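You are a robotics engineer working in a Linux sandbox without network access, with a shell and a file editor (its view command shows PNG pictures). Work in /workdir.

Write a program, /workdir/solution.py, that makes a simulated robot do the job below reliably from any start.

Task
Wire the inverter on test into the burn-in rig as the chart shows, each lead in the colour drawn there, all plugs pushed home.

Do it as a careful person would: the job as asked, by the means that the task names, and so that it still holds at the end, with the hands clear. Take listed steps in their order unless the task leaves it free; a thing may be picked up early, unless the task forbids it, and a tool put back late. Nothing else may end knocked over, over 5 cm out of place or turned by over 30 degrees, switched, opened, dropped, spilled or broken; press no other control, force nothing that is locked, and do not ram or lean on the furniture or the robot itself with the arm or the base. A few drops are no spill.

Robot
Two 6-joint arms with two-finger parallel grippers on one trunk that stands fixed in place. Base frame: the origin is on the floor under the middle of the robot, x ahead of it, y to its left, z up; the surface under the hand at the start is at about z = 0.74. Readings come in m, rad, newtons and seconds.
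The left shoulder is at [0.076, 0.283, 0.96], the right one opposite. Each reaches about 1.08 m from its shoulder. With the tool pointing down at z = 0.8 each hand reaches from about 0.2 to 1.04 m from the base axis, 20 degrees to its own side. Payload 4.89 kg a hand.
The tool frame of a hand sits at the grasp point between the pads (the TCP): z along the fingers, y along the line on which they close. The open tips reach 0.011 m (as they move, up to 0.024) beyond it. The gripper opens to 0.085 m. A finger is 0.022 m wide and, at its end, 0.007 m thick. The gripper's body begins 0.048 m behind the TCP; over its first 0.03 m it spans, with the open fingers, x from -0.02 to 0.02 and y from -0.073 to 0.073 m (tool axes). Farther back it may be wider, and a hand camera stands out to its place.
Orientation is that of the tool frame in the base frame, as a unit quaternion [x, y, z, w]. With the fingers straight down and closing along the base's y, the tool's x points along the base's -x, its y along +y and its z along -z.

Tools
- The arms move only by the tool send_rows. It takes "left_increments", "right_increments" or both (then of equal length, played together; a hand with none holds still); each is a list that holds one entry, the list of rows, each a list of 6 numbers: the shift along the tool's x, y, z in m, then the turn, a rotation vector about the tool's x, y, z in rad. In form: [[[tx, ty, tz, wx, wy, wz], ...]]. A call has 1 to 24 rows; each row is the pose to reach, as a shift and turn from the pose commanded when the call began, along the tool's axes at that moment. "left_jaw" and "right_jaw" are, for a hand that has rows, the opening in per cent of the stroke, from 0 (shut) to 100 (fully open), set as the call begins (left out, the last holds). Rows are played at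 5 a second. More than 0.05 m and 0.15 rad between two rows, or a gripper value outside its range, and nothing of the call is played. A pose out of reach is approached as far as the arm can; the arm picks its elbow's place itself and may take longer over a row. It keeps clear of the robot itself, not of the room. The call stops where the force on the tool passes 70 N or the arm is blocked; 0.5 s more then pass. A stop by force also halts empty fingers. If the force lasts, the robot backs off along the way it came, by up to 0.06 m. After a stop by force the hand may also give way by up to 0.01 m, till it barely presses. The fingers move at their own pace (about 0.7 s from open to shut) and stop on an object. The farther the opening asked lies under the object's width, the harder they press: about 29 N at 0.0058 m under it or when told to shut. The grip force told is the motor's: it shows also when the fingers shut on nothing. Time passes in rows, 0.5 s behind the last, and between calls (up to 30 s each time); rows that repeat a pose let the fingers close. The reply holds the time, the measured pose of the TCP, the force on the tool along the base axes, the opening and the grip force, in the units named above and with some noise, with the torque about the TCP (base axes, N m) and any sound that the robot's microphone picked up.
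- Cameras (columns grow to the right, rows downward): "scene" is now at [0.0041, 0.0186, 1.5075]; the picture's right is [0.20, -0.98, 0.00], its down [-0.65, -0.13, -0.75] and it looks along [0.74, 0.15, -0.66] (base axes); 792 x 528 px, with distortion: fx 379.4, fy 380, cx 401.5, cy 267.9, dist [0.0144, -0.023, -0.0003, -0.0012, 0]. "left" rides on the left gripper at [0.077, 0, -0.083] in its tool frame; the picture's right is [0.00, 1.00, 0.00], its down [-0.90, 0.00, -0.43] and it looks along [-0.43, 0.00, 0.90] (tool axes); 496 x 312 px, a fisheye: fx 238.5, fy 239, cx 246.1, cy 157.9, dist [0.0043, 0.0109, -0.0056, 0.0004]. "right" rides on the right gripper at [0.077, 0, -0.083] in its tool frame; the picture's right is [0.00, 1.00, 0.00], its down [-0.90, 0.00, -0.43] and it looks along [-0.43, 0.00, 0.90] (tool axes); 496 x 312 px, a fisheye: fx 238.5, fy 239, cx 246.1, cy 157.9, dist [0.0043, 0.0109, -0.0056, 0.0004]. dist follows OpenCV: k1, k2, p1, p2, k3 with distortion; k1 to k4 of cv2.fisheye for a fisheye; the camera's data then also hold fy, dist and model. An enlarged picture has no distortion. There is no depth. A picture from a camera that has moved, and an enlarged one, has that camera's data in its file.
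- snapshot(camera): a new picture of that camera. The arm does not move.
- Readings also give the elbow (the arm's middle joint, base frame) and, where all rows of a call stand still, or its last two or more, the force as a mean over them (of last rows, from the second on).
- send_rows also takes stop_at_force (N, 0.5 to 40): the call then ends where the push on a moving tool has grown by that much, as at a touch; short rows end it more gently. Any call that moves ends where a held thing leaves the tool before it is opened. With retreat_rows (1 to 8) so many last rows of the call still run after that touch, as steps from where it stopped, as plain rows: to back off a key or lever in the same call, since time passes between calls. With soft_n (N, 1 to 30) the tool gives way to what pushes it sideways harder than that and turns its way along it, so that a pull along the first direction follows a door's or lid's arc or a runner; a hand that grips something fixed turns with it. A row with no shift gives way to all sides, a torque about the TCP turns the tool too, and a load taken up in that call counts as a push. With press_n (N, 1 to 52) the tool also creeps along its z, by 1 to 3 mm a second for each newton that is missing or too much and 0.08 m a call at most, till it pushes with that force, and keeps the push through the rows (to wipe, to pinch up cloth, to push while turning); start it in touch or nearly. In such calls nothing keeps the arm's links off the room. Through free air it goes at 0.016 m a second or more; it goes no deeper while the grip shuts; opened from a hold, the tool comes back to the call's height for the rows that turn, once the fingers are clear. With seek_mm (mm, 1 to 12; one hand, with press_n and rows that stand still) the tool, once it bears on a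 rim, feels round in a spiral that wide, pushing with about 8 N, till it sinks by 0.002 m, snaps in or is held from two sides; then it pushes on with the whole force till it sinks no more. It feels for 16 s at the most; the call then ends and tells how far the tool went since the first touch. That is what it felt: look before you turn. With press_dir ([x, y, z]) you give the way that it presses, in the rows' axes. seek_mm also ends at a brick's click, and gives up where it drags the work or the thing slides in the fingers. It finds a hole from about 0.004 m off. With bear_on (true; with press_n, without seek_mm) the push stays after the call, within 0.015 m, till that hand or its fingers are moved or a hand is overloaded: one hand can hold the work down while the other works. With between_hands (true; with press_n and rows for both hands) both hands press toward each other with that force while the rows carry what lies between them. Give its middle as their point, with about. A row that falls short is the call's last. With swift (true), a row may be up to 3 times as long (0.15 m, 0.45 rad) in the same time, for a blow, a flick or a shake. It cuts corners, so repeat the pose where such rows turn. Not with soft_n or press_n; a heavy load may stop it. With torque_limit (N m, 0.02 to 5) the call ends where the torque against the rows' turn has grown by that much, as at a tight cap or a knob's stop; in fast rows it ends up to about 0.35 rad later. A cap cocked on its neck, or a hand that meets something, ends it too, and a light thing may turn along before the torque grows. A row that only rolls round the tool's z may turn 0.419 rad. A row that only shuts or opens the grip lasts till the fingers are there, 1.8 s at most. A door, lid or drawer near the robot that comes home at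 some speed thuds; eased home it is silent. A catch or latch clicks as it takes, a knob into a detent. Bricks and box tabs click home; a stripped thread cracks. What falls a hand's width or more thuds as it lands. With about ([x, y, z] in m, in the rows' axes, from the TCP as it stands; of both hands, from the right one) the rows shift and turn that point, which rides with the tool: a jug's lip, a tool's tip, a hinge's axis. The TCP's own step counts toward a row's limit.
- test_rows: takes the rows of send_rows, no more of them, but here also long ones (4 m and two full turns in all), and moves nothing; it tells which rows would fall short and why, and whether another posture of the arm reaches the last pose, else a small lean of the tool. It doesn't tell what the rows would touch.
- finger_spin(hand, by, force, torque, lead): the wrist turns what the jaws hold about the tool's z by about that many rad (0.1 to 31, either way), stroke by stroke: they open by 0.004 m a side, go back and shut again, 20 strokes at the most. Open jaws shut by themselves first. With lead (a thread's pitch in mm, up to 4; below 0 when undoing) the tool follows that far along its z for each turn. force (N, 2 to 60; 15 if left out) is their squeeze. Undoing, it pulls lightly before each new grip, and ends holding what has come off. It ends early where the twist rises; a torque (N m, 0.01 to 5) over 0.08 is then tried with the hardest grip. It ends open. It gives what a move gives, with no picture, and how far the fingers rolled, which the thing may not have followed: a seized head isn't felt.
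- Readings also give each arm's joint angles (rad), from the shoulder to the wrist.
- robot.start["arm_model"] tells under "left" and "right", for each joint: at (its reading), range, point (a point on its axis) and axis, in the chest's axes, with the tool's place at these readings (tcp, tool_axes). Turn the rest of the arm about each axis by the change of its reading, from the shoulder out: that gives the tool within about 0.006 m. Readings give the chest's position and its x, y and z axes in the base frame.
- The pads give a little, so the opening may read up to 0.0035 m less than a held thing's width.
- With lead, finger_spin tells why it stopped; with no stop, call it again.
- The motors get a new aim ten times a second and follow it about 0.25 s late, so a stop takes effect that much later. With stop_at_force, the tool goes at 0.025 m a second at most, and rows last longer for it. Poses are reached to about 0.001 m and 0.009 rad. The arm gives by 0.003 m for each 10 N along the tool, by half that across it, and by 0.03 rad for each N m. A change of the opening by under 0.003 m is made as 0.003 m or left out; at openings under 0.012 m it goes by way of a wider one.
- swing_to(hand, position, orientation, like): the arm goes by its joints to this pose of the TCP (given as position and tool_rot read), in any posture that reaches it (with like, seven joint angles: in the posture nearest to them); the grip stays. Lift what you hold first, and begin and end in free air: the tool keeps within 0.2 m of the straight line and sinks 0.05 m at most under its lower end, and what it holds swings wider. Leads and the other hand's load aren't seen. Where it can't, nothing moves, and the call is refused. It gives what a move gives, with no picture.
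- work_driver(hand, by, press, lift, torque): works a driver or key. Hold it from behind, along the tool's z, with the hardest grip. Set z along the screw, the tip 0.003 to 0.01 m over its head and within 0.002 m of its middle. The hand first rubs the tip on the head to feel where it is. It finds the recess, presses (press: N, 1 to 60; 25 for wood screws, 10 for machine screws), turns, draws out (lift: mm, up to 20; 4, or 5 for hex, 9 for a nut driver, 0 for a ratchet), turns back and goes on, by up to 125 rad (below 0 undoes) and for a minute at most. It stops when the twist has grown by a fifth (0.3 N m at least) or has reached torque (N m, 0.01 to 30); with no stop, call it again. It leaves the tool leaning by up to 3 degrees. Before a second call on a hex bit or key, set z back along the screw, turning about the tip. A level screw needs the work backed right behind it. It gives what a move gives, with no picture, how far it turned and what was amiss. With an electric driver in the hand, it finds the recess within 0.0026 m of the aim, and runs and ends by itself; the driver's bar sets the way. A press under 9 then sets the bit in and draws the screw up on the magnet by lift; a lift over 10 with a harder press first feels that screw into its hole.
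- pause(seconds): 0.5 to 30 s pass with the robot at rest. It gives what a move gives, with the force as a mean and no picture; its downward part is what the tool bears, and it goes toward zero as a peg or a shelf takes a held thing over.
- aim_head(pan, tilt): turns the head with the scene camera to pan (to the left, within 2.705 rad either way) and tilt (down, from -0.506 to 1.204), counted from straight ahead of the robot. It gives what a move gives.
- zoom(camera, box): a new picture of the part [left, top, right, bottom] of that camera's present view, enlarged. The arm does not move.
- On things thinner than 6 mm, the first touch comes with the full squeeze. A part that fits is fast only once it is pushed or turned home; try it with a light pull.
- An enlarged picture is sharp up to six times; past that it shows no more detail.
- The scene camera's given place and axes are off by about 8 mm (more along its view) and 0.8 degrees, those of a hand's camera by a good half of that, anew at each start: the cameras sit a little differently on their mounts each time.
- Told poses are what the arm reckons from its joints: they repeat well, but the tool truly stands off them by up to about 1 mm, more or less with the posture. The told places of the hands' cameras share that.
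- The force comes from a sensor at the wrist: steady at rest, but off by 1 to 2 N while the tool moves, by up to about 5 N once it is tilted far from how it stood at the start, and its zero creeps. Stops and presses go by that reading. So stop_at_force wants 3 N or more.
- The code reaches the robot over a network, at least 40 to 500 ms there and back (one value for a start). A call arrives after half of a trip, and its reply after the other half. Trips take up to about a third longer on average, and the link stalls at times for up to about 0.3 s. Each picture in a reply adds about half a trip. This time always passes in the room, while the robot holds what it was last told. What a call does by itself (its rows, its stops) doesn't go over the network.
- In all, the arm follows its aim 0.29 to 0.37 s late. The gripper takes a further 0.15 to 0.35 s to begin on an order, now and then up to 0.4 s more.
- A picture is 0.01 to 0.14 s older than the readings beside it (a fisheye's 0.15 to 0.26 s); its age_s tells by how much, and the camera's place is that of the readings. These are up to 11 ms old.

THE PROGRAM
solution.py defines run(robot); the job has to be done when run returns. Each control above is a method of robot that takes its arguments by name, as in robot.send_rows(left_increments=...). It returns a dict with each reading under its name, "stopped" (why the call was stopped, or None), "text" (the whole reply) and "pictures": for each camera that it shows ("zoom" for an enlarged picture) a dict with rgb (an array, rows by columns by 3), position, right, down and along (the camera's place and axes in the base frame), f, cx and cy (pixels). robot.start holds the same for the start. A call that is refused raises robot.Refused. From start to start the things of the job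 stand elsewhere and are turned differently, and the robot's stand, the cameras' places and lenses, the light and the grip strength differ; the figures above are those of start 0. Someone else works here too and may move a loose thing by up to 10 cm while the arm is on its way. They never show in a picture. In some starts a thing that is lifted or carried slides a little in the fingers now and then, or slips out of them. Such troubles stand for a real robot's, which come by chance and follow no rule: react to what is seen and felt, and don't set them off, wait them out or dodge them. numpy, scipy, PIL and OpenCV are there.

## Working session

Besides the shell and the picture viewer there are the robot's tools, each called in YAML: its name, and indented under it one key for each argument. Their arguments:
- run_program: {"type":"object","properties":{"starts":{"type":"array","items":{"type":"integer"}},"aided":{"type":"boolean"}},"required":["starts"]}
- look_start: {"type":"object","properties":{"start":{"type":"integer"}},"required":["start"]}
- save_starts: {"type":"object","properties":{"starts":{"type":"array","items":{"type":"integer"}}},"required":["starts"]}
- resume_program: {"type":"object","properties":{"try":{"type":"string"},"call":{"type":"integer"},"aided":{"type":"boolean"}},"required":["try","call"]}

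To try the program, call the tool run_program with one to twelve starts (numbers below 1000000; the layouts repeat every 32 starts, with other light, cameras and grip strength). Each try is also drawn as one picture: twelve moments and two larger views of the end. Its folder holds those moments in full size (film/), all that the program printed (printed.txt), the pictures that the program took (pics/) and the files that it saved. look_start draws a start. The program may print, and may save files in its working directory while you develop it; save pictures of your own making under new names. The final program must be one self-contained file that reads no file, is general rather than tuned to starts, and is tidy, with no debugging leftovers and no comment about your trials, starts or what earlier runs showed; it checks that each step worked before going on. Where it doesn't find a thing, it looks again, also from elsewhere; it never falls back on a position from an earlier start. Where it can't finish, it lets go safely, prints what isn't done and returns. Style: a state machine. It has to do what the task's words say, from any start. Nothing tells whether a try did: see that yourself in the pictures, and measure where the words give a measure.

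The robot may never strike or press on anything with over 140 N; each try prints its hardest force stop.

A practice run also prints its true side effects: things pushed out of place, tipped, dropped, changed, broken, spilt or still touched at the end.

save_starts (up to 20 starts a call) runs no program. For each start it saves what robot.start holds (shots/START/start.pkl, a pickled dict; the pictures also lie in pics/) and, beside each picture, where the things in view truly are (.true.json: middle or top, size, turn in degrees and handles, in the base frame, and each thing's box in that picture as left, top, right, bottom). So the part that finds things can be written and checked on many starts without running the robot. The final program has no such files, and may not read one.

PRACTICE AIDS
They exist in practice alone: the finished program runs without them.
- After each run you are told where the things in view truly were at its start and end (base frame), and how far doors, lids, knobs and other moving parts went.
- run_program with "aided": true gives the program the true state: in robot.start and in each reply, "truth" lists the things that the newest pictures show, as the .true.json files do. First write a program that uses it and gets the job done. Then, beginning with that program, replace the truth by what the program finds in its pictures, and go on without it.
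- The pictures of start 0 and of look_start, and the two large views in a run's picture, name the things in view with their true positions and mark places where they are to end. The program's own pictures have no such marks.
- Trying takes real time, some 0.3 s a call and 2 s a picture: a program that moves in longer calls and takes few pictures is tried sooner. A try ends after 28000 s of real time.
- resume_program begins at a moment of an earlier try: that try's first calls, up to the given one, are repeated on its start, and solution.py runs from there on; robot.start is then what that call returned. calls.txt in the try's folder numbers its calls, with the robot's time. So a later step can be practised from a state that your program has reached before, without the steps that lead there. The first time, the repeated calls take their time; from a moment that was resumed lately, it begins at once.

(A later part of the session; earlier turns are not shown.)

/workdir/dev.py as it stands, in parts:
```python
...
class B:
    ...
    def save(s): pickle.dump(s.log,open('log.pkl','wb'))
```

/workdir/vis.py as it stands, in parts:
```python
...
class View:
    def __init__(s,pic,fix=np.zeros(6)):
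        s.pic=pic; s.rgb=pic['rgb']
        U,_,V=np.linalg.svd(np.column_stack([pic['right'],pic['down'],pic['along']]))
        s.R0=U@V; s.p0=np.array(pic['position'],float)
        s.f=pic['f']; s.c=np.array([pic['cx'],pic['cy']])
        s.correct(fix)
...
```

View /workdir/v/a.png

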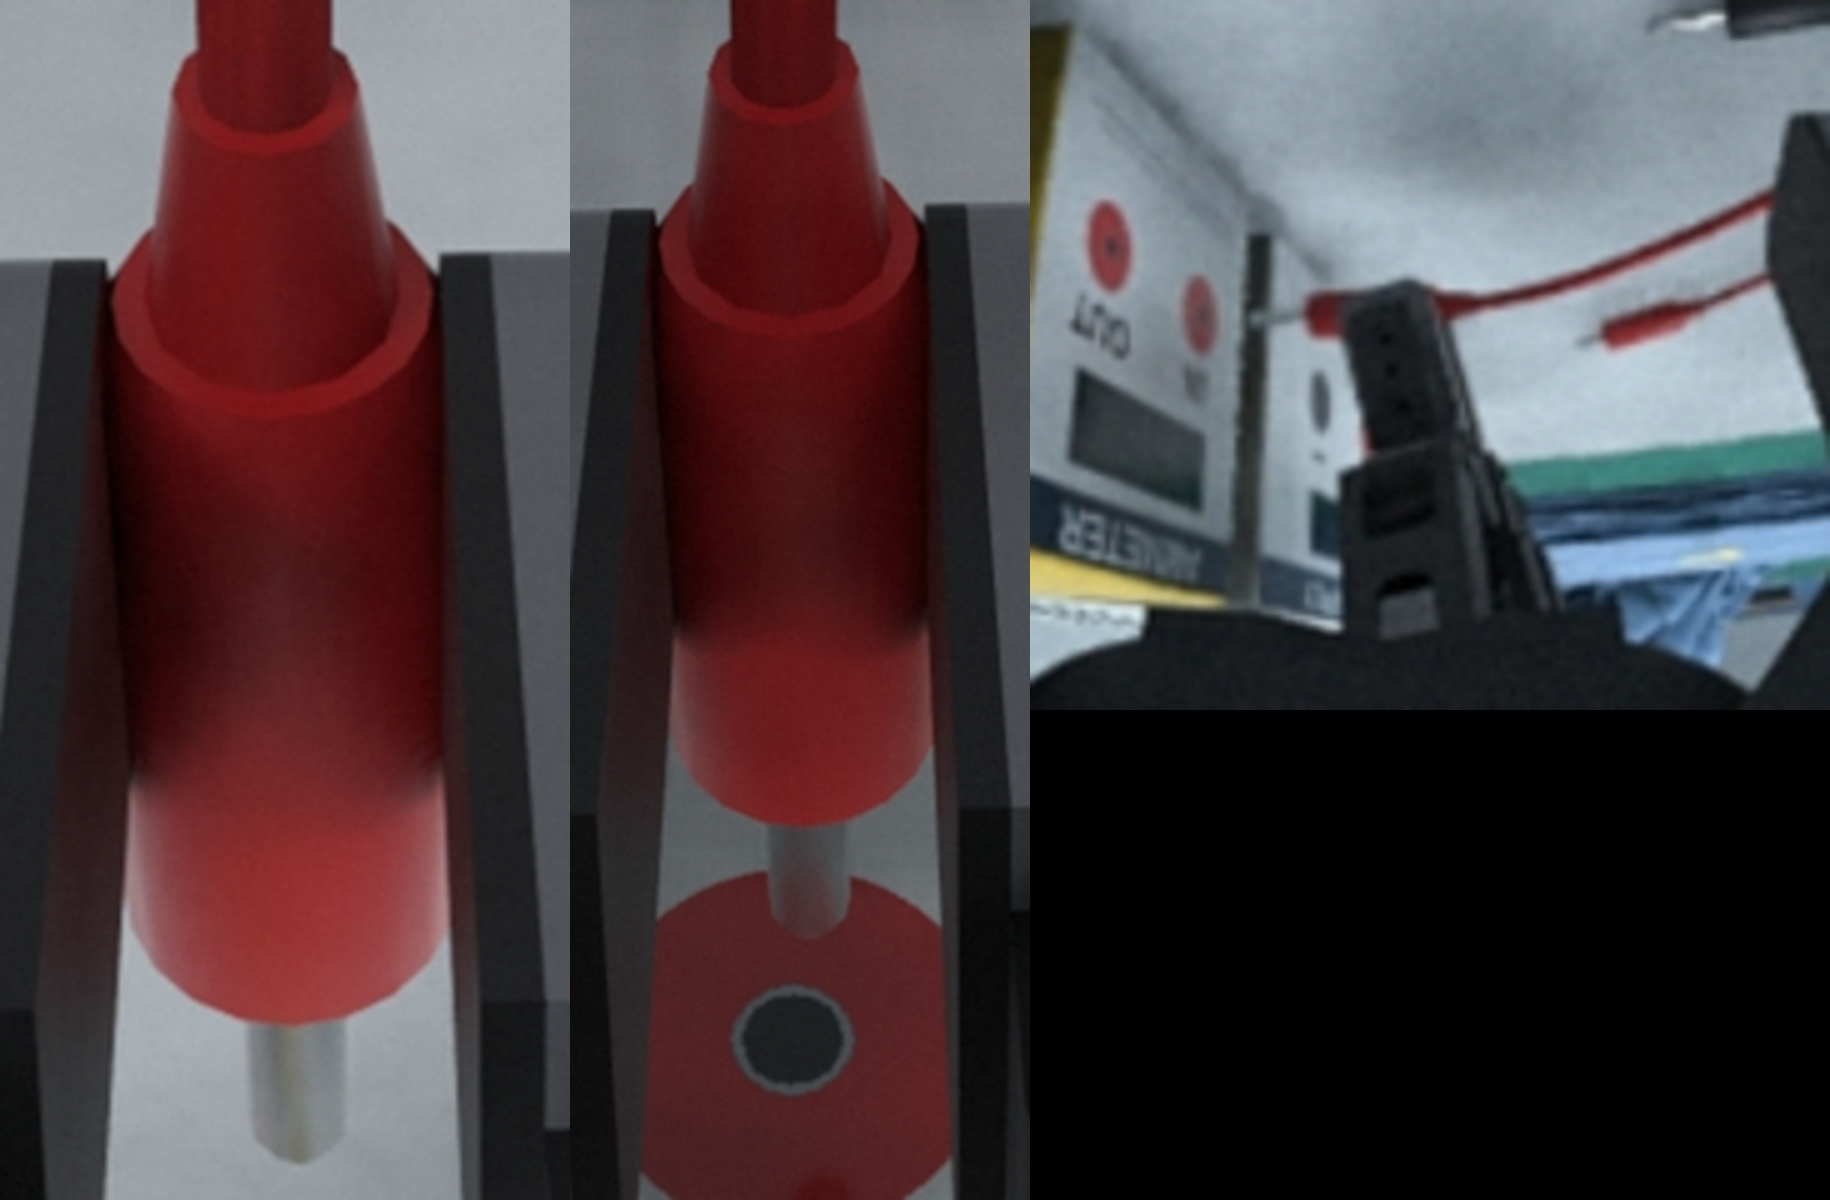

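```bash
cd /workdir && cat > t3.py <<'E'
from vis import *; import pickle
np.set_printoptions(precision=4,suppress=True)
L=pickle.load(open('runs/004_start0/log.pkl','rb'))
for n,k,r in L:
    if n=='zoom' and k['camera']!='scene':
        h=k['camera'];R=Rot.from_quat(last[h+'_tool_rot']).as_matrix(); p=r['pictures']['zoom']
        print(h,R.T@(p['position']-last[h+'_position']),R.T@p['along'],R.T@p['right'])
    elif 'left_position' in r: last=r
E
python3 t3.py
mkdir -p src && cat > src/a_head.py <<'E'
"""Wires the inverter on test into the burn-in rig.

The scene camera surveys the bench, and a hand's camera guides each grasp and each
insertion.  The job itself is the state machine in the class Job.
"""
import itertools
from dataclasses import dataclass

import cv2
import numpy as np
from scipy import ndimage
from scipy.optimize import least_squares
from scipy.spatial.transform import Rotation

UP = np.array([0.0, 0.0, 1.0])

# The rig.  Its twelve sockets, from left to right: name, colour, distance from the first.
SOCKETS = [
    ("supply +", "red", 0.0), ("supply -", "black", 0.050),
    ("ammeter IN", "red", 0.141), ("ammeter OUT", "red", 0.189),
    ("inverter DC-", "black", 0.263), ("inverter DC+", "red", 0.309),
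    ("inverter L", "brown", 0.375), ("inverter N", "blue", 0.421),
    ("inverter EARTH", "green", 0.467),
    ("load L", "brown", 0.545), ("load N", "blue", 0.595), ("load EARTH", "green", 0.645),
]
NAME, COLOUR, OFFSET = zip(*SOCKETS)
CHART = [(0, 2), (1, 4), (3, 5), (6, 9), (7, 10), (8, 11)]
COLOURS = ("red", "black", "brown", "blue", "green")
SOCKET_HEIGHT = 0.042
DISC_RADIUS = 0.010
RING_RADIUS = 0.0028
RIG_HEIGHT = 0.130
RIG_HALF_WIDTH = 0.39
BENCH_HEIGHT = 0.74

# A lead.  Places along a plug count from its middle toward its pin.
TAIL, SHOULDER, FACE, TIP = -0.028, -0.018, 0.012, 0.028
TAIL_RADIUS, NECK_RADIUS, BODY_RADIUS, CABLE_RADIUS = 0.0026, 0.0040, 0.0060, 0.0020
CABLE_LENGTH = 0.33

# The hands.
STROKE = 0.085
FINGER_REACH = 0.024
FINGER_HALF_WIDTH = 0.011
FINGER_THICKNESS = 0.007
WORK_TILT = 0.25


def unit(v):
    return v / np.linalg.norm(v, axis=-1, keepdims=True)


def heading(yaw):
    return np.stack([np.cos(yaw), np.sin(yaw), np.zeros_like(yaw)], -1)


def wrapped(angle):
    return (angle + np.pi) % (2 * np.pi) - np.pi


def ramp(value, zero, one):
    return np.clip((value - zero) / (one - zero), 0, 1)


def turned(rotvec):
    return Rotation.from_rotvec(rotvec).as_matrix()


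@dataclass
class Rig:
    """The row of sockets: its middle, and the way that plugs go in."""
    middle: np.ndarray
    yaw: float = 0.0

    @property
    def inward(self):
        return heading(self.yaw)

    @property
    def left(self):
        return heading(self.yaw + np.pi / 2)

    @property
    def sockets(self):
        return self.middle + np.outer(OFFSET[-1] / 2 - np.array(OFFSET), self.left)

    @property
    def bench(self):
        return self.middle[2] - SOCKET_HEIGHT

    def depth(self, points):
        """How far points lie behind the panels; below zero in front of them."""
        return (points - self.middle) @ self.inward

    def on_bench(self, depth, left, height=0.0):
        return self.middle + depth * self.inward + left * self.left + (height - SOCKET_HEIGHT) * UP

    def seated(self, socket):
        """The plug as it sits when it is home in this socket."""
        return Plug(COLOUR[socket], self.sockets[socket] - FACE * self.inward, self.inward)


@dataclass
class Plug:
    colour: str
    middle: np.ndarray
    axis: np.ndarray

    @property
    def yaw(self):
        return np.arctan2(self.axis[1], self.axis[0])

    def at(self, along):
        return self.middle + np.multiply.outer(along, self.axis)

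    def moved(self, rotation, shift):
        return Plug(self.colour, rotation @ self.middle + shift, rotation @ self.axis)

E
cat > src/b_vision.py <<'E'

# ---------------------------------------------------------------- pictures

class View:
    """An enlarged (pinhole) picture, with its camera's place put right by `fix`."""

    def __init__(self, picture, fix):
        self.rgb = picture["rgb"].astype(np.float32)
        u, _, vt = np.linalg.svd(np.column_stack([picture[k] for k in ("right", "down", "along")]))
        self.told_axes, self.told_eye = u @ vt, np.array(picture["position"], float)
        self.f, self.centre = picture["f"], np.array([picture["cx"], picture["cy"]])
        dimmest = self.rgb.min(2)
        low, high = np.percentile(dimmest, [82, 97])
        self.white = np.median(self.rgb[(dimmest >= low) & (dimmest <= high)], axis=0) + 1
        self.put_right(fix)

    def put_right(self, fix):
        self.eye = self.told_eye + self.told_axes @ fix[:3]
        self.axes = self.told_axes @ turned(fix[3:])

    def pixels(self, points):
        local = (points - self.eye) @ self.axes
        return self.centre + self.f * local[..., :2] / np.maximum(local[..., 2:], 1e-3)

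    def pixel_size(self, point):
        return np.linalg.norm(point - self.eye) / self.f

    def sample(self, points):
        """White-balanced colours at a grid of points; NaN outside the picture."""
        uv = self.pixels(points).astype(np.float32)
        rgb = cv2.remap(self.rgb, uv[..., 0], uv[..., 1], cv2.INTER_LINEAR,
                        borderMode=cv2.BORDER_CONSTANT, borderValue=(np.nan,) * 3)
        return rgb / self.white


def colour_shares(rgb, ground=1.0):
    """For each colour of lead, how much (0 to 1) the white-balanced pixels look like it."""
    rgb = np.nan_to_num(rgb, nan=1.0)
    red, green, blue = np.moveaxis(rgb, -1, 0)
    high = rgb.max(-1)
    chroma = high - rgb.min(-1)
    vivid = ramp(chroma / (high + 1e-3), 0.22, 0.42) * ramp(chroma, 0.05, 0.11)
    brownish = ramp((green - blue) / (chroma + 1e-3), 0.10, 0.22)
    return {"red": vivid * (red >= high) * (1 - brownish),
            "brown": vivid * (red >= high) * brownish,
            "blue": vivid * (blue >= high),
            "green": vivid * (green >= high),
            "black": (1 - vivid) * ramp(high / ground, 0.58, 0.38)}


def paleness(rgb):
    """High on the bench and the panels, low on every lead and socket."""
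    return np.nan_to_num(1.5 * rgb.min(-1) - 0.5 * rgb.max(-1))


# ---------------------------------------------------------------- the rig

def spokes(rig, count):
    angles = np.linspace(0, 2 * np.pi, count, endpoint=False)
    return np.outer(np.cos(angles), rig.left) + np.outer(np.sin(angles), UP), angles


def refine_disc(view, rig, centre):
    """The exact middle of the round disc near this point of the panels, or None."""
    ways, angles = spokes(rig, 48)
    basis = np.column_stack([np.cos(angles), np.sin(angles), np.ones(48),
                             np.cos(2 * angles), np.sin(2 * angles)])
    radii = np.arange(0.006, 0.0145, 0.0001)
    tolerance = max(0.0004, 0.6 * view.pixel_size(centre))
    for _ in range(2):
        profile = paleness(view.sample(centre + ways[:, None] * radii[:, None]))
        slope = ndimage.gaussian_filter1d(profile, 4, axis=1, order=1, mode="nearest")
        edge = radii[slope.argmax(1)]
        good = slope.max(1) > 0.5 * np.median(slope.max(1))
        for factor in (3, 1.5, 1):
            if good.sum() < 20:
                return None
            fit = np.linalg.lstsq(basis[good], edge[good], rcond=None)[0]
            good = np.abs(basis @ fit - edge) < factor * tolerance
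        centre = centre + fit[0] * rig.left + fit[1] * UP
    return centre if good.sum() >= 40 else None


def find_discs(view, rig, half_height):
    """Coloured discs on a pale ground in the plane of the panels: [(colour, point)]."""
    step = 0.0007
    points = (rig.middle + np.arange(-half_height, half_height, step)[:, None, None] * UP
              + np.arange(-0.55, 0.55, step)[:, None] * rig.left)
    shade = np.log(np.nan_to_num(view.sample(points)).min(2) + 0.04)
    size = int(1.4 * DISC_RADIUS / step)
    rows, columns = np.mgrid[-size:size + 1, -size:size + 1] * step / DISC_RADIUS
    radius, angle = np.hypot(rows, columns), np.arctan2(rows, columns)
    contrast = np.inf
    for way in np.arange(8) * np.pi / 4:
        sector = np.cos(angle - way) > 0.85
        inner = sector & (radius > 0.45) & (radius < 0.8)
        outer = sector & (radius > 1.13) & (radius < 1.35)
        kernel = outer / outer.sum() - inner / inner.sum()
        contrast = np.minimum(contrast, cv2.filter2D(shade, -1, kernel))
    peaks = (contrast == ndimage.maximum_filter(contrast, 2 * size)) & (contrast > 0.3)
    discs = []
    for point in points[peaks]:
        centre = refine_disc(view, rig, point)
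        if centre is not None:
            rings = centre + DISC_RADIUS * np.multiply.outer([0.65, 1.25], spokes(rig, 16)[0])
            inside, outside = np.median(np.nan_to_num(view.sample(rings)), axis=1)
            shares = colour_shares(inside / (outside + 1e-3))
            discs.append((max(shares, key=shares.get), centre))
    return discs


def match_discs(discs, rig, stretch, slack):
    """Which disc is which socket, by their colours and spacing: {socket: point}."""
    sockets, best = rig.sockets, {}
    named = [(i, point) for colour, point in discs for i in range(12) if COLOUR[i] == colour
             and np.linalg.norm(point - sockets[i]) < slack]
    for (i, first), (j, second) in itertools.permutations(named, 2):
        if i >= j:
            continue
        run = (second - first) / (OFFSET[j] - OFFSET[i])
        if np.linalg.norm(run + rig.left) < stretch:
            match = {k: point for k, point in named
                     if np.linalg.norm(first + run * (OFFSET[k] - OFFSET[i]) - point) < 0.005}
            best = max(best, match, key=len)
    return best


def adjust(sightings, rig, rig_doubt, fix_doubt):
    """Fits the rig's place and the camera's mounting error to [(view, {socket: pixel})].

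    Returns the rig, the error, and the typical misfit in pixels.
    """
    doubt = np.concatenate([rig_doubt, np.repeat(fix_doubt, 3)])

    def unpack(x):
        change = x * doubt
        return Rig(rig.middle + change[:3], rig.yaw + change[3]), change[4:]

    def misfit(x):
        trial, fix = unpack(x)
        errors = []
        for view, seen in sightings:
            view.put_right(fix)
            errors.append(view.pixels(trial.sockets[list(seen)]) - np.array(list(seen.values())))
        return np.concatenate(errors).ravel()

    x = least_squares(lambda x: np.concatenate([misfit(x) / 0.4, x]), np.zeros(10)).x
    return *unpack(x), np.sqrt(np.mean(misfit(x) ** 2))


def find_hole(view, rig, guess):
    """The middle of the pale ring round a socket's hole near `guess`, or None."""
    step, half = 0.0001, 85
    span = np.arange(-half, half + 1) * step
    points = guess + span[:, None, None] * UP + span[:, None] * rig.left
    shade = np.log(np.nan_to_num(view.sample(points)).min(2) + 0.04)
    rows, columns = np.mgrid[-42:43, -42:43] * step
    off_ring, angle = np.hypot(rows, columns) - RING_RADIUS, np.arctan2(rows, columns)
    ridges = []
    for way in np.arange(8) * np.pi / 4:
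        sector = np.cos(angle - way) > 0.92
        bands = [sector & (np.abs(off_ring - at) < 0.0002) for at in (0, -0.0008, 0.0008)]
        ring, inside, outside = (cv2.filter2D(shade, -1, band / band.sum()) for band in bands)
        ridges.append(ring - np.maximum(inside, outside))
    score = np.sort(ridges, axis=0)[:6].mean(0)[42:-42, 42:-42]
    best = np.unravel_index(score.argmax(), score.shape)
    return points[42:-42, 42:-42][best] if score[best] > 0.12 else None


# ---------------------------------------------------------------- plugs

def outline(plug, eye):
    """Points on the outline of a plug's coloured part as seen from `eye`.

    Returns the points, their outward normals and their places along the plug.
    """
    to_eye = eye - plug.middle
    near = unit(to_eye - (to_eye @ plug.axis) * plug.axis)
    side = np.cross(plug.axis, near)
    facing = -np.sign(to_eye @ plug.axis + 1e-9)
    flare = (NECK_RADIUS - TAIL_RADIUS) / (SHOULDER - TAIL)
    flanks = ([(s, TAIL_RADIUS + flare * (s - TAIL), flare) for s in np.linspace(-0.027, -0.022, 6)]
              + [(s, BODY_RADIUS, 0.0) for s in np.linspace(SHOULDER + 0.002, FACE - 0.001, 12)])
    rims = ([(FACE, BODY_RADIUS - 0.0003, a, 1) for a in np.linspace(0.45, 1.25, 7)]
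            + [(SHOULDER, BODY_RADIUS - 0.0003, a, -1) for a in (0.85, 1.0)]
            + [(TAIL, TAIL_RADIUS, a, -1) for a in (1.0, 1.15)])
    rows = []
    for out in (side, -side):
        for along, radius, slope in flanks:
            lean = -slope * facing * abs(to_eye @ plug.axis) / (to_eye @ near)
            lean = np.clip(radius / (to_eye @ near) - lean, -0.9, 0.9)
            spoke = out * np.sqrt(1 - lean ** 2) + near * lean
            rows.append((plug.at(along) + radius * spoke, plug.axis + slope * spoke, out, along))
        for along, radius, angle, end in rims:
            bulge = near * facing * end
            spoke = out * np.sin(angle) + bulge * np.cos(angle)
            tangent = out * np.cos(angle) - bulge * np.sin(angle)
            rows.append((plug.at(along) + radius * spoke, tangent, out + end * plug.axis, along))
    points, tangents, outward, along = (np.array(column) for column in zip(*rows))
    normals = unit(np.cross(points - eye, tangents))
    return points, normals * np.sign(np.sum(normals * outward, 1))[:, None], along


def plug_edges(view, plug, reach):
    """Where the picture shows the plug's outline: points, normals and outward offsets."""
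    points, normals, _ = outline(plug, view.eye)
    pixel = view.pixel_size(plug.middle)
    step = max(pixel / 2, 0.00005)
    band = max(round(max(2.5 * pixel, 0.0005) / step), 1)
    count = int(reach / step) + band + 1
    offsets = np.arange(-count, count + 1) * step
    rgb = view.sample(points[:, None] + offsets[:, None] * normals[:, None])
    pale = paleness(rgb)
    slope = ndimage.gaussian_filter1d(pale, max(pixel / step, 1.5), axis=1, order=1, mode="nearest")
    own = colour_shares(rgb)[plug.colour]
    inside, outside = np.roll(own, band, 1), np.roll(own, -band, 1)
    rise = np.roll(pale, -band, 1) - np.roll(pale, band, 1)
    merit = slope * (inside > 0.4) * (outside < inside) * (rise > 0.12) * np.isfinite(rgb[..., 0])
    merit[:, :band + 1] = merit[:, -band - 1:] = 0
    index, rows = merit.argmax(1), np.arange(len(points))
    before, peak, after = (slope[rows, index + k] for k in (-1, 0, 1))
    found = (merit[rows, index] > 0) & (peak >= before) & (peak >= after)
    nudge = 0.5 * (before - after) / np.minimum(before - 2 * peak + after, -1e-9)
    return points[found], normals[found], (offsets[index] + nudge * step)[found]


def fit_plug(views, plug, doubt, reach=0.003):
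    """Fits a plug to its outline in the views.  Returns it and the share of outline that agrees.

    `doubt` tells how far it may lie from where it is given: along, sideways, upward,
    in yaw and in pitch.
    """
    side = unit(np.cross(UP, plug.axis))
    frame = np.array([plug.axis, side, np.cross(plug.axis, side)])
    noise = 0.00005 + 0.3 * np.mean([view.pixel_size(plug.middle) for view in views])
    doubt, change, fitted = np.array(doubt), np.zeros(5), plug
    for scale in (1, 1, 0.6, 0.4, 0.25, 0.15, 0.1):
        window = max(reach * scale, 4 * noise)
        edges = [plug_edges(view, fitted, window) for view in views]
        points, normals, offsets = (np.concatenate(part) for part in zip(*edges))
        arms = np.cross(points - fitted.middle, normals)
        slopes = np.column_stack([normals @ frame.T, arms @ frame[2], -arms @ frame[1]])
        step = np.zeros(5)
        for _ in range(4):
            weight = 1 / (1 + ((offsets - slopes @ step) / (0.4 * window)) ** 2) ** 2 / noise ** 2
            step = np.linalg.solve(slopes.T * weight @ slopes + np.diag(doubt ** -2),
                                   slopes.T * weight @ offsets - change / doubt ** 2)
        change += step
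        fitted = Plug(plug.colour, plug.middle + change[:3] @ frame,
                      unit(plug.axis + np.tan(change[3:]) @ frame[1:]))
    agreeing = np.abs(offsets - slopes @ step) < 2.5 * noise
    return fitted, agreeing.sum() / (len(views) * len(outline(plug, views[0].eye)[0]))


def search_plug(view, plug, shifts, rises, pitches):
    """The best of these slides and turns of a plug in its upright plane, by outline contrast."""
    side = unit(np.cross(UP, plug.axis))
    up = np.cross(plug.axis, side)
    best, best_score = plug, -np.inf
    moves = np.array([shift * plug.axis + rise * up for shift in shifts for rise in rises])
    for pitch in pitches:
        trial = Plug(plug.colour, plug.middle, unit(plug.axis + np.tan(pitch) * up))
        points, normals, along = outline(trial, view.eye)
        points = points + moves[:, None]
        inside, outside = (view.sample(points + gap * normals) for gap in (-0.0004, 0.0004))
        merit = (colour_shares(inside)[plug.colour]
                 * np.clip(paleness(outside) - paleness(inside), 0, 0.35))
        score = merit.sum(1)
        if score.max() > best_score:
            best_score = score.max()
            best = Plug(plug.colour, trial.middle + moves[score.argmax()], trial.axis)
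    return best


class Plan:
    """A map of the leads in a box of the bench, from views that were taken from one place."""

    def __init__(self, views, rig, low, high, step):
        self.rig, self.low, self.step, self.eye = rig, np.array(low[:2]), step, views[0].eye
        self.level = rig.bench + BODY_RADIUS
        x, y = np.meshgrid(*(np.arange(a, b, step) for a, b in zip(low[:2], high[:2])), indexing="ij")
        self.points = np.stack([x, y, np.full_like(x, self.level)], -1)
        rgb = views[0].sample(self.points)
        for view in views[1:]:
            rgb = np.where(np.isnan(rgb), view.sample(self.points), rgb)
        self.rgb = rgb
        size = int(0.03 / step) | 1
        smooth = cv2.blur(np.nan_to_num(rgb, nan=1.0).min(2), (3, 3))
        ground = cv2.morphologyEx(smooth, cv2.MORPH_CLOSE, np.ones((size, size), np.uint8))
        self.shares = colour_shares(rgb, ground + 1e-3)
        self.shares["black"] *= ground > 0.35
        self.clear_of_rig = rig.depth(self.points) < -0.005
        self.bench = self.clear_of_rig & (ground > 0.35) & np.isfinite(rgb[..., 0])

    def flattened(self, points):
        """Where points show on the map."""
        return self.eye + (points - self.eye) * (self.level - self.eye[2]) / (points - self.eye)[..., 2:]

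    def read(self, layer, points, outside=0.0):
        index = np.rint((points[..., :2] - self.low) / self.step).astype(int)
        within = np.all((index >= 0) & (index < layer.shape), -1)
        index = np.where(within[..., None], index, 0)
        return np.where(within, layer[index[..., 0], index[..., 1]], outside)

    def others(self, colour):
        return np.minimum(sum(self.shares[other] for other in COLOURS if other != colour), 1)

    def plugs(self, colour):
        """The loose plugs of one colour, the clearest first."""
        own = self.shares[colour] * self.clear_of_rig
        other = self.others(colour) * self.clear_of_rig
        width = int(0.008 / self.step) | 1
        thick = cv2.blur(own, (width, width)) > 0.6
        labels, count = ndimage.label(thick)
        stride = max(round(0.0015 / self.step), 1)
        found = []
        for label in range(1, count + 1):
            blob = labels == label
            if blob.sum() * self.step ** 2 > 3e-5:
                blob = ndimage.binary_dilation(blob, iterations=2 * stride)
                spots = self.points[::stride, ::stride][blob[::stride, ::stride]][:3000]
                found += self._match(colour, spots, own + 0.6 * other, own)
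        kept = []
        for score, plug in sorted(found, key=lambda item: -item[0]):
            gaps = [np.linalg.norm(plug.at(np.linspace(-0.014, 0.008, 5))[:, None]
                                   - rival.at(np.linspace(SHOULDER, FACE, 9)), axis=2).min()
                    for rival in kept]
            if min(gaps, default=1) > 0.007:
                kept.append(plug)
                plug.score = score
        return kept

    def _match(self, colour, spots, covered, own):
        """Tries a plug's shape at these spots in every direction: [(score, plug)]."""
        centre, found = spots.mean(0), []
        for yaw in np.arange(72) * np.pi / 36:
            plug = Plug(colour, centre, heading(yaw))
            points, normals, along = outline(plug, self.eye)
            body = (along > SHOULDER) & (along < FACE)

            def mean(layer, probes):
                return self.read(layer, spots[:, None] + self.flattened(probes) - centre).mean(1)

            core = np.vstack([(points - 0.0018 * normals)[body | (along == FACE)],
                              plug.at(np.linspace(-0.014, 0.009, 8))])
            filled, truly = mean(np.minimum(covered, 1), core), mean(own, core)
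            score = (filled - 0.4 * mean(own, (points + 0.003 * normals)[body])
                     + 0.25 * (mean(covered, plug.at(np.linspace(-0.034, -0.021, 6))) - 1)
                     - 0.25 * mean(own, np.vstack([(points + 0.003 * normals)[along == FACE],
                                                   plug.at(np.linspace(0.021, 0.030, 10))]))
                     - 0.25 * mean(own, (points + 0.0028 * normals)[along < SHOULDER]))
            score = np.where((truly > 0.55) & (score > 0.6), score, 0)
            for _ in range(3):
                best = score.argmax()
                if score[best] > 0:
                    found.append((score[best], Plug(colour, spots[best], plug.axis)))
                score[np.linalg.norm(spots - spots[best], axis=1) < 0.01] = 0
        return found

    def follow(self, plug, length):
        """Follows the cable from a plug's tail, by a beam search that favours gentle bends.

        Returns, for each 5 mm of the way, the surviving (paths, headings, scores).
        """
        own = self.shares[plug.colour]
        width = int(0.003 / self.step) | 1
        merit = cv2.blur(np.maximum(own, 0.5 * self.others(plug.colour)), (width, width)) - 0.7
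        start, behind = self.flattened(plug.at(np.array([TAIL, TAIL - 0.01])))
        yaws = np.full(5, np.arctan2(*(behind - start)[1::-1]))
        paths = (start + np.outer(np.linspace(-0.003, 0.003, 5), heading(yaws[0] + np.pi / 2)))[:, None]
        scores, stages = np.zeros(5), []
        bends = np.array([0, -0.1, 0.1, -0.22, 0.22, -0.4, 0.4, -0.65, 0.65])
        for _ in range(round(length / 0.005)):
            yaw = (yaws[:, None] + bends).ravel()
            parent = np.repeat(np.arange(len(yaws)), len(bends))
            end = paths[parent, -1] + 0.005 * heading(yaw)
            score = (scores[parent] + self.read(merit, end, -0.2) - 1.5 * np.tile(bends, len(yaws)) ** 2
                     + self.read(merit, end - 0.0025 * heading(yaw), -0.2))
            order = np.argsort(-score)
            cells = np.rint(np.column_stack([end[order, :2] / 0.0015, yaw[order] / 0.15])).astype(int)
            keep = order[np.sort(np.unique(cells, axis=0, return_index=True)[1])[:400]]
            paths = np.concatenate([paths[parent[keep]], end[keep, None]], 1)
            yaws, scores = yaw[keep], score[keep]
            stages.append((paths, yaws, scores))
        return stages

    def links(self, plug, ends):
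        """How well the cable from `plug` leads to each of the plugs `ends`."""
        best = np.full(len(ends), -100.0)
        for paths, yaws, scores in self.follow(plug, CABLE_LENGTH + 0.07):
            stretch = (0.005 * (paths.shape[1] - 1) - CABLE_LENGTH) / 0.03
            for i, end in enumerate(ends):
                tail, middle = self.flattened(end.at(np.array([TAIL, 0.0])))
                miss = np.linalg.norm(paths[:, -1] - tail, axis=1) / 0.006
                skew = wrapped(yaws - np.arctan2(*(middle - tail)[1::-1])) / 0.5
                best[i] = max(best[i], np.max(scores - miss ** 2 - skew ** 2 - stretch ** 2))
        return best

E
cat src/a_head.py src/b_vision.py > core.py
cat > t4.py <<'E'
from core import *; import pickle,time
from PIL import Image
np.set_printoptions(precision=4,suppress=True,linewidth=150)
L=pickle.load(open('runs/004_start0/log.pkl','rb'))
Z=[(k['camera'],r['pictures']['zoom']) for n,k,r in L if n=='zoom']
def sight(v,rig,hh,st,sl):
    m=match_discs(find_discs(v,rig,hh),rig,st,sl); return v,{k:v.pixels(p) for k,p in m.items()}
v=View(Z[0][1],np.zeros(6)); g=Rig(np.array([0.83,0,0.782]))
t=time.time(); s=sight(v,g,0.12,0.25,0.4); print(list(s[1]),time.time()-t)
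rig,fix,e=adjust([s],g,[0.3,0.3,0.005,0.1],[0.006,0.01]); print(rig,fix,e)
rigs={};fixes={}
for h in ('left','right'):
    S=[sight(View(p,np.zeros(6)),rig,0.04,0.12,0.05) for c,p in Z if c==h]; print([list(x[1]) for x in S])
    S=[x for x in S if x[1]]
    rigs[h],fixes[h],e=adjust(S,rig,[0.03,0.03,0.01,0.05],[0.004,0.008]); print(rigs[h],fixes[h],e,rigs[h].sockets[2])
pickle.dump((rigs,fixes),open('cal0.pkl','wb'))
rig=rigs['left']
_,fix,e=adjust([s],rig,[1e-5]*4,[0.006,0.01]); print(fix,e)
t=time.time()
P=Plan([v],rig,rig.on_bench(-0.36,-0.56),rig.on_bench(0.03,0.56),0.001)
for c in COLOURS:
    ps=P.plugs(c)
    for p in ps:
        f,q=fit_plug([v],p,[0.003,0.003,0.0003,0.1,0.01])
        print(c,p.middle,round(np.degrees(p.yaw)),round(p.score,2),f.middle,round(np.degrees(f.yaw),1),q)
    print(np.array([P.links(p,ps) for p in ps]).round(1))
    if c in('blue','brown'):
        print([ (round(0.005*(pa.shape[1]-1),3)) for pa,y,sc in P.follow(ps[0],0.4) if np.linalg.norm(pa[sc.argmax(),-1]-ps[1].at(TAIL))<0.004])
print(time.time()-t)
col=dict(red=(255,0,0),black=(255,255,255),brown=(255,150,0),blue=(0,80,255),green=(0,255,0))
im=np.vstack([np.nan_to_num(P.rgb)[::-1,::-1]*200,sum(P.shares[c][...,None]*col[c] for c in COLOURS)[::-1,::-1]]).clip(0,255).astype(np.uint8)
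Image.fromarray(im).save('v/a.png')
E
python3 t4.py
```

```text
left [ 0.0777 -0.0002 -0.083 ] [-0.4309 -0.0013  0.9025] [-0.0011  1.      0.0009]
left [ 0.0776 -0.0002 -0.083 ] [-0.4296 -0.0004  0.903 ] [0.0014 1.     0.0012]
left [ 0.0772 -0.0007 -0.0831] [-0.4304 -0.0009  0.9027] [-0.0022  1.     -0.    ]
left [ 0.0777  0.0001 -0.0833] [-0.4313  0.0005  0.9022] [ 0.0001  1.     -0.0005]
left [ 0.0774 -0.0003 -0.083 ] [-0.4306  0.0002  0.9025] [0.0007 1.     0.0001]
left [ 0.0774 -0.0002 -0.0833] [-0.4295 -0.0006  0.903 ] [0.     1.     0.0006]
left [ 0.0774 -0.0005 -0.0831] [-0.4298 -0.0002  0.9029] [-0.0005  1.      0.    ]
right [ 0.0767  0.0004 -0.0825] [-0.4295  0.0004  0.903 ] [ 0.0006  1.     -0.0002]
right [ 0.0767  0.0007 -0.0826] [-0.4305 -0.0004  0.9027] [-0.0011  1.     -0.0001]
right [ 0.0765  0.0003 -0.0825] [-0.4296  0.0008  0.9029] [-0.0011  1.     -0.0015]
right [ 0.0767  0.0008 -0.0828] [-0.4297 -0.0004  0.903 ] [-0.0004  1.      0.0003]
right [ 0.0767  0.0006 -0.0828] [-0.4289 -0.0015  0.9034] [-0.0011  1.      0.0012]
right [ 0.0765  0.0004 -0.0825] [-0.4298  0.0009  0.903 ] [ 0.0005  1.     -0.0007]
right [ 0.0766  0.0005 -0.0827] [-0.4291 -0.0001  0.9032] [0.0003 1.     0.0002]
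[11, 10, 9, 8, 7, 6, 5, 4, 3, 2, 1, 0] 0.4259059429168701
Rig(middle=array([0.7847, 0.0091, 0.7856]), yaw=np.float64(0.0035369062332640286)) [ 0.      0.0039  0.0035 -0.0113  0.0057 -0.0064] 0.03978261835769375
[[0, 1, 2, 3, 4], [], [0, 1, 3, 2, 6], [2, 3, 4, 5], [3, 2, 4, 5, 6], [3, 4, 5, 6, 7, 8, 9], [6, 7]]
Rig(middle=array([0.7837, 0.002 , 0.784 ]), yaw=np.float64(0.00030071103749980963)) [ 0.0039  0.0016 -0.0051  0.002  -0.0057  0.0166] 0.20444319156738386 [0.7836 0.1835 0.784 ]
[[11, 10, 9, 8, 7, 6], [10, 9], [5, 11, 10, 9, 4], [8, 7, 6, 5], [8, 6, 9, 7, 5, 4], [5, 7, 6, 4, 3, 2], [5, 2, 4]]
Rig(middle=array([0.7834, 0.002 , 0.7812]), yaw=np.float64(-0.0004929275839143277)) [ 0.0019  0.0022 -0.008  -0.0014  0.0041  0.0011] 0.10175035007593324 [0.7835 0.1835 0.7812]
[ 0.0035  0.0044  0.0037 -0.0126  0.0091 -0.0043] 0.035824958507672935
red [0.6838 0.3419 0.748 ] -25 1.0 [0.6848 0.3425 0.748 ] -26.1 1.0
red [0.6558 0.2859 0.748 ] -25 1.0 [0.6566 0.2851 0.748 ] -26.2 1.0
red [0.7238 0.0759 0.748 ] 0 1.0 [0.7246 0.0759 0.748 ] 1.3 1.0
red [0.7258 0.0119 0.748 ] 0 1.0 [0.7271 0.0119 0.748 ] 1.2 1.0
[[-100.  -100.  -100.  -100. ]
 [  12.8  -74.8 -100.  -100. ]
 [-100.  -100.   -42.8   39.9]
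 [-100.  -100.    40.1  -41.9]]
black [0.6478 0.0559 0.748 ] -5 0.93 [0.6485 0.0567 0.748 ] -6.7 1.0
black [0.6378 0.1339 0.748 ] 0 0.92 [0.6376 0.1331 0.748 ] 1.6 1.0
black [0.4658 0.3459 0.748 ] -10 0.74 [0.4643 0.3431 0.748 ] -0.5 0.3448275862068966
black [ 0.4658 -0.3421  0.748 ] -10 0.65 [ 0.4647 -0.341   0.748 ] -8.7 0.3793103448275862
[[-100. -100. -100. -100.]
 [-100. -100. -100. -100.]
 [-100. -100. -100. -100.]
 [-100. -100. -100. -100.]]
brown [ 0.7018 -0.1701  0.748 ] -15 0.98 [ 0.7023 -0.1702  0.748 ] -15.9 1.0
brown [ 0.6858 -0.2321  0.748 ] -15 0.93 [ 0.6848 -0.2318  0.748 ] -16.0 1.0
[[-45.5  30.3]
 [ 29.4 -50. ]]
[0.35, 0.355]
blue [ 0.6818 -0.0841  0.748 ] 0 1.0 [ 0.6826 -0.0842  0.748 ] -1.4 1.0
blue [ 0.6838 -0.0201  0.748 ] 5 1.0 [ 0.6854 -0.0206  0.748 ] 4.3 1.0
[[-35.1  40.2]
 [ 40.4 -33.7]]
[0.35, 0.355]
green [ 0.6818 -0.3541  0.748 ] 15 1.0 [ 0.6811 -0.3545  0.748 ] 15.0 1.0
green [ 0.6658 -0.2921  0.748 ] 15 1.0 [ 0.6644 -0.2927  0.748 ] 15.4 0.9482758620689655
[[-74.6  19.4]
 [ 19.  -61.8]]
10.338294267654419
```

View /workdir/v/a.png

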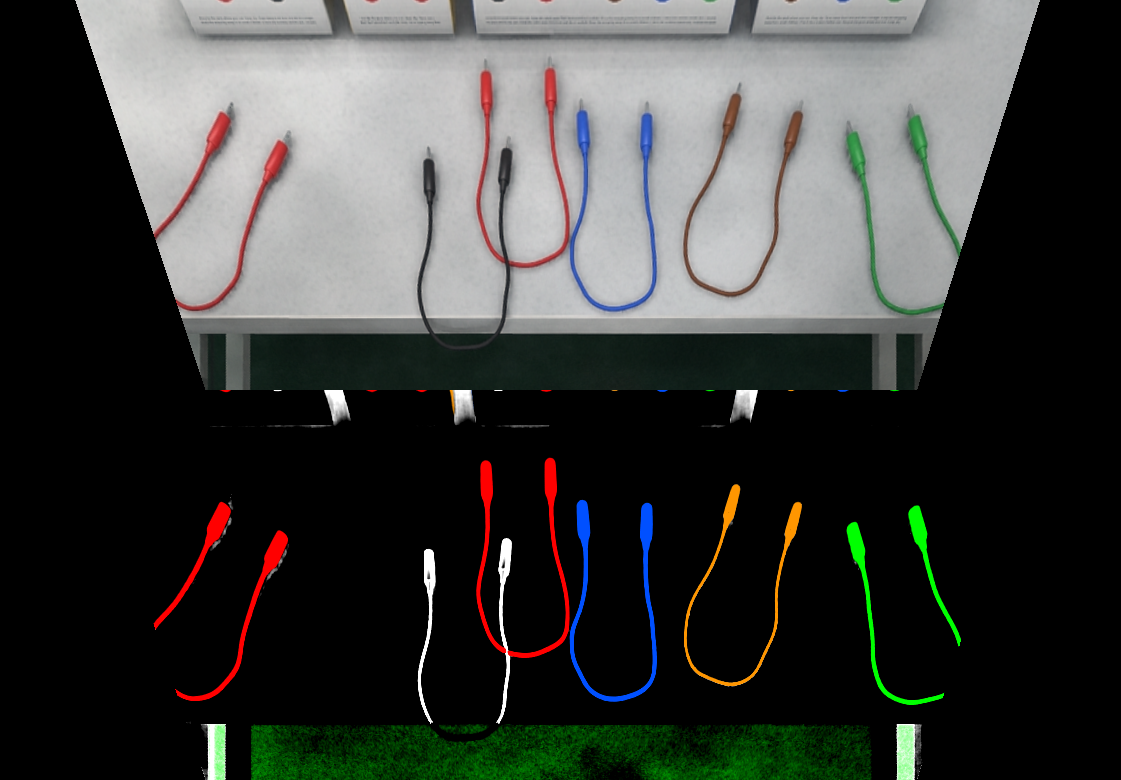

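```bash
cd /workdir && cat > dbg.py <<'E'
from core import *
from PIL import Image
def draw(view,plug,reach=0.0008,scale=2,marks=()):
    im=cv2.resize(view.rgb.astype(np.uint8),None,fx=scale,fy=scale,interpolation=cv2.INTER_CUBIC)
    def px(P): return (view.pixels(P)+0.5)*scale-0.5
    if plug is not None:
        P,N,_=outline(plug,view.eye)
        for q in px(P): cv2.circle(im,tuple(np.rint(q).astype(int)),2,(255,255,0),-1)
        P,N,o=plug_edges(view,plug,reach)
        for q in px(P+N*o[:,None]): cv2.circle(im,tuple(np.rint(q).astype(int)),4,(0,255,255),1)
        cv2.drawMarker(im,tuple(np.rint(px(plug.at(TIP))).astype(int)),(255,0,255),0,14,1)
    for m in marks:
        if m is not None: cv2.drawMarker(im,tuple(np.rint(px(m)).astype(int)),(0,255,0),0,14,1)
    return im
E
cat > t5.py <<'E'
from dbg import *; import pickle,time
np.set_printoptions(precision=4,suppress=True,linewidth=150)
rigs,fixes=pickle.load(open('cal0.pkl','rb')); rig=rigs['left']
L=pickle.load(open('runs/005_start0/log.pkl','rb'))
Z=[]
for n,k,r in L:
    if n=='zoom' and k['camera']=='left': Z.append((View(r['pictures']['zoom'],fixes['left']),last))
    elif 'left_position' in r:last=r
p=Plug('red',np.array([0.6565,0.285,0.748]),heading(np.radians(-26)))
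ims=[]
f,q=fit_plug([Z[0][0]],p,[0.003,0.003,0.003,0.1,0.1]);print(f,q); ims.append(draw(Z[0][0],f)[100:700,250:750])
f,q=fit_plug([Z[1][0]],p,[0.003,0.003,0.003,0.1,0.1]);print(f,q)
f,q=fit_plug([Z[0][0],Z[1][0]],p,[0.003,0.003,0.003,0.1,0.1]);print(f,q)
f,q=fit_plug([Z[2][0]],p,[0.003,0.003,0.0001,0.1,0.001]);print(f,q)
v=Z[2][0]; loc=f.moved(v.axes.T,-v.axes.T@v.eye)
for i in (3,4,5,6):
    v=Z[i][0]; g=loc.moved(v.axes,v.eye)
    t=time.time()
    s=search_plug(v,g,np.arange(-0.008,0.0081,0.0005),np.arange(-0.004,0.0041,0.001),np.arange(-0.3,0.31,0.05)); t=time.time()-t
    f,q=fit_plug([v],g,[0.003,0.001,0.003,0.03,0.15],0.0015)
    f2,q2=fit_plug([v],s,[0.003,0.001,0.003,0.03,0.15],0.0015)
    print(i,'prior',g.middle,g.axis,'\n search',s.middle,s.axis,round(t,2),'\n fit',f.middle,f.axis,q,'\n fit2',f2.middle,f2.axis,q2)
    h=find_hole(v,rig,rig.sockets[2]); print('hole',h,rig.sockets[2])
    if i in(4,5): ims.append(draw(v,f,marks=[h])[:,250:750])
o=np.zeros((992,1500,3),np.uint8)
for i,m in enumerate(ims): o[:m.shape[0],i*500:i*500+500]=m
Image.fromarray(o).save('v/a.png')
E
python3 t5.py
```

```text
Plug(colour='red', middle=array([0.6603, 0.2833, 0.7439]), axis=array([ 0.8961, -0.4394,  0.0625])) 0.9310344827586207
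Plug(colour='red', middle=array([0.6596, 0.2838, 0.7452]), axis=array([ 0.8961, -0.442 ,  0.0419])) 0.8103448275862069
Plug(colour='red', middle=array([0.66  , 0.2834, 0.7442]), axis=array([ 0.8953, -0.442 ,  0.0562])) 0.7586206896551724
Plug(colour='red', middle=array([0.6562, 0.2843, 0.748 ]), axis=array([ 0.8963, -0.4434, -0.0002])) 0.5344827586206896
3 prior [0.6562 0.2843 0.748 ] [ 0.8963 -0.4434 -0.0002] 
 search [0.6607 0.2821 0.744 ] [ 0.8952 -0.4428  0.0498] 0.12 
 fit [0.6562 0.2843 0.7479] [ 0.8951 -0.4459  0.0016] 0.5344827586206896 
 fit2 [0.657  0.2839 0.7472] [ 0.8954 -0.4451  0.0132] 0.5344827586206896
hole None [0.7836 0.1835 0.784 ]
4 prior [0.6562 0.2849 0.7978] [ 0.9001 -0.4357 -0.0009] 
 search [0.6607 0.2827 0.7938] [ 0.899  -0.4351  0.0491] 0.12 
 fit [0.6598 0.2829 0.7946] [ 0.9013 -0.4287  0.0623] 0.4827586206896552 
 fit2 [0.6614 0.2821 0.7932] [ 0.9002 -0.4254  0.0934] 0.4827586206896552
hole None [0.7836 0.1835 0.784 ]
5 prior [0.7418 0.1853 0.7856] [ 1.     -0.0024 -0.0044] 
 search [0.7473 0.1853 0.7816] [ 0.9954 -0.0024  0.0954] 0.12 
 fit [0.737  0.1854 0.7893] [ 0.9979 -0.0076 -0.0643] 0.5 
 fit2 [0.744  0.1852 0.7838] [0.9994 0.0014 0.0345] 0.46551724137931033
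hole [0.7836 0.1839 0.7838] [0.7836 0.1835 0.784 ]
6 prior [0.7418 0.1853 0.7856] [ 1.     -0.0024 -0.0046] 
 search [0.7457 0.1853 0.7826] [ 0.999  -0.0024  0.0454] 0.12 
 fit [0.747  0.185  0.7815] [0.9974 0.0014 0.0721] 0.5862068965517241 
 fit2 [0.7475 0.185  0.7811] [0.9966 0.0018 0.0821] 0.5862068965517241
hole [0.7836 0.1839 0.7837] [0.7836 0.1835 0.784 ]
```

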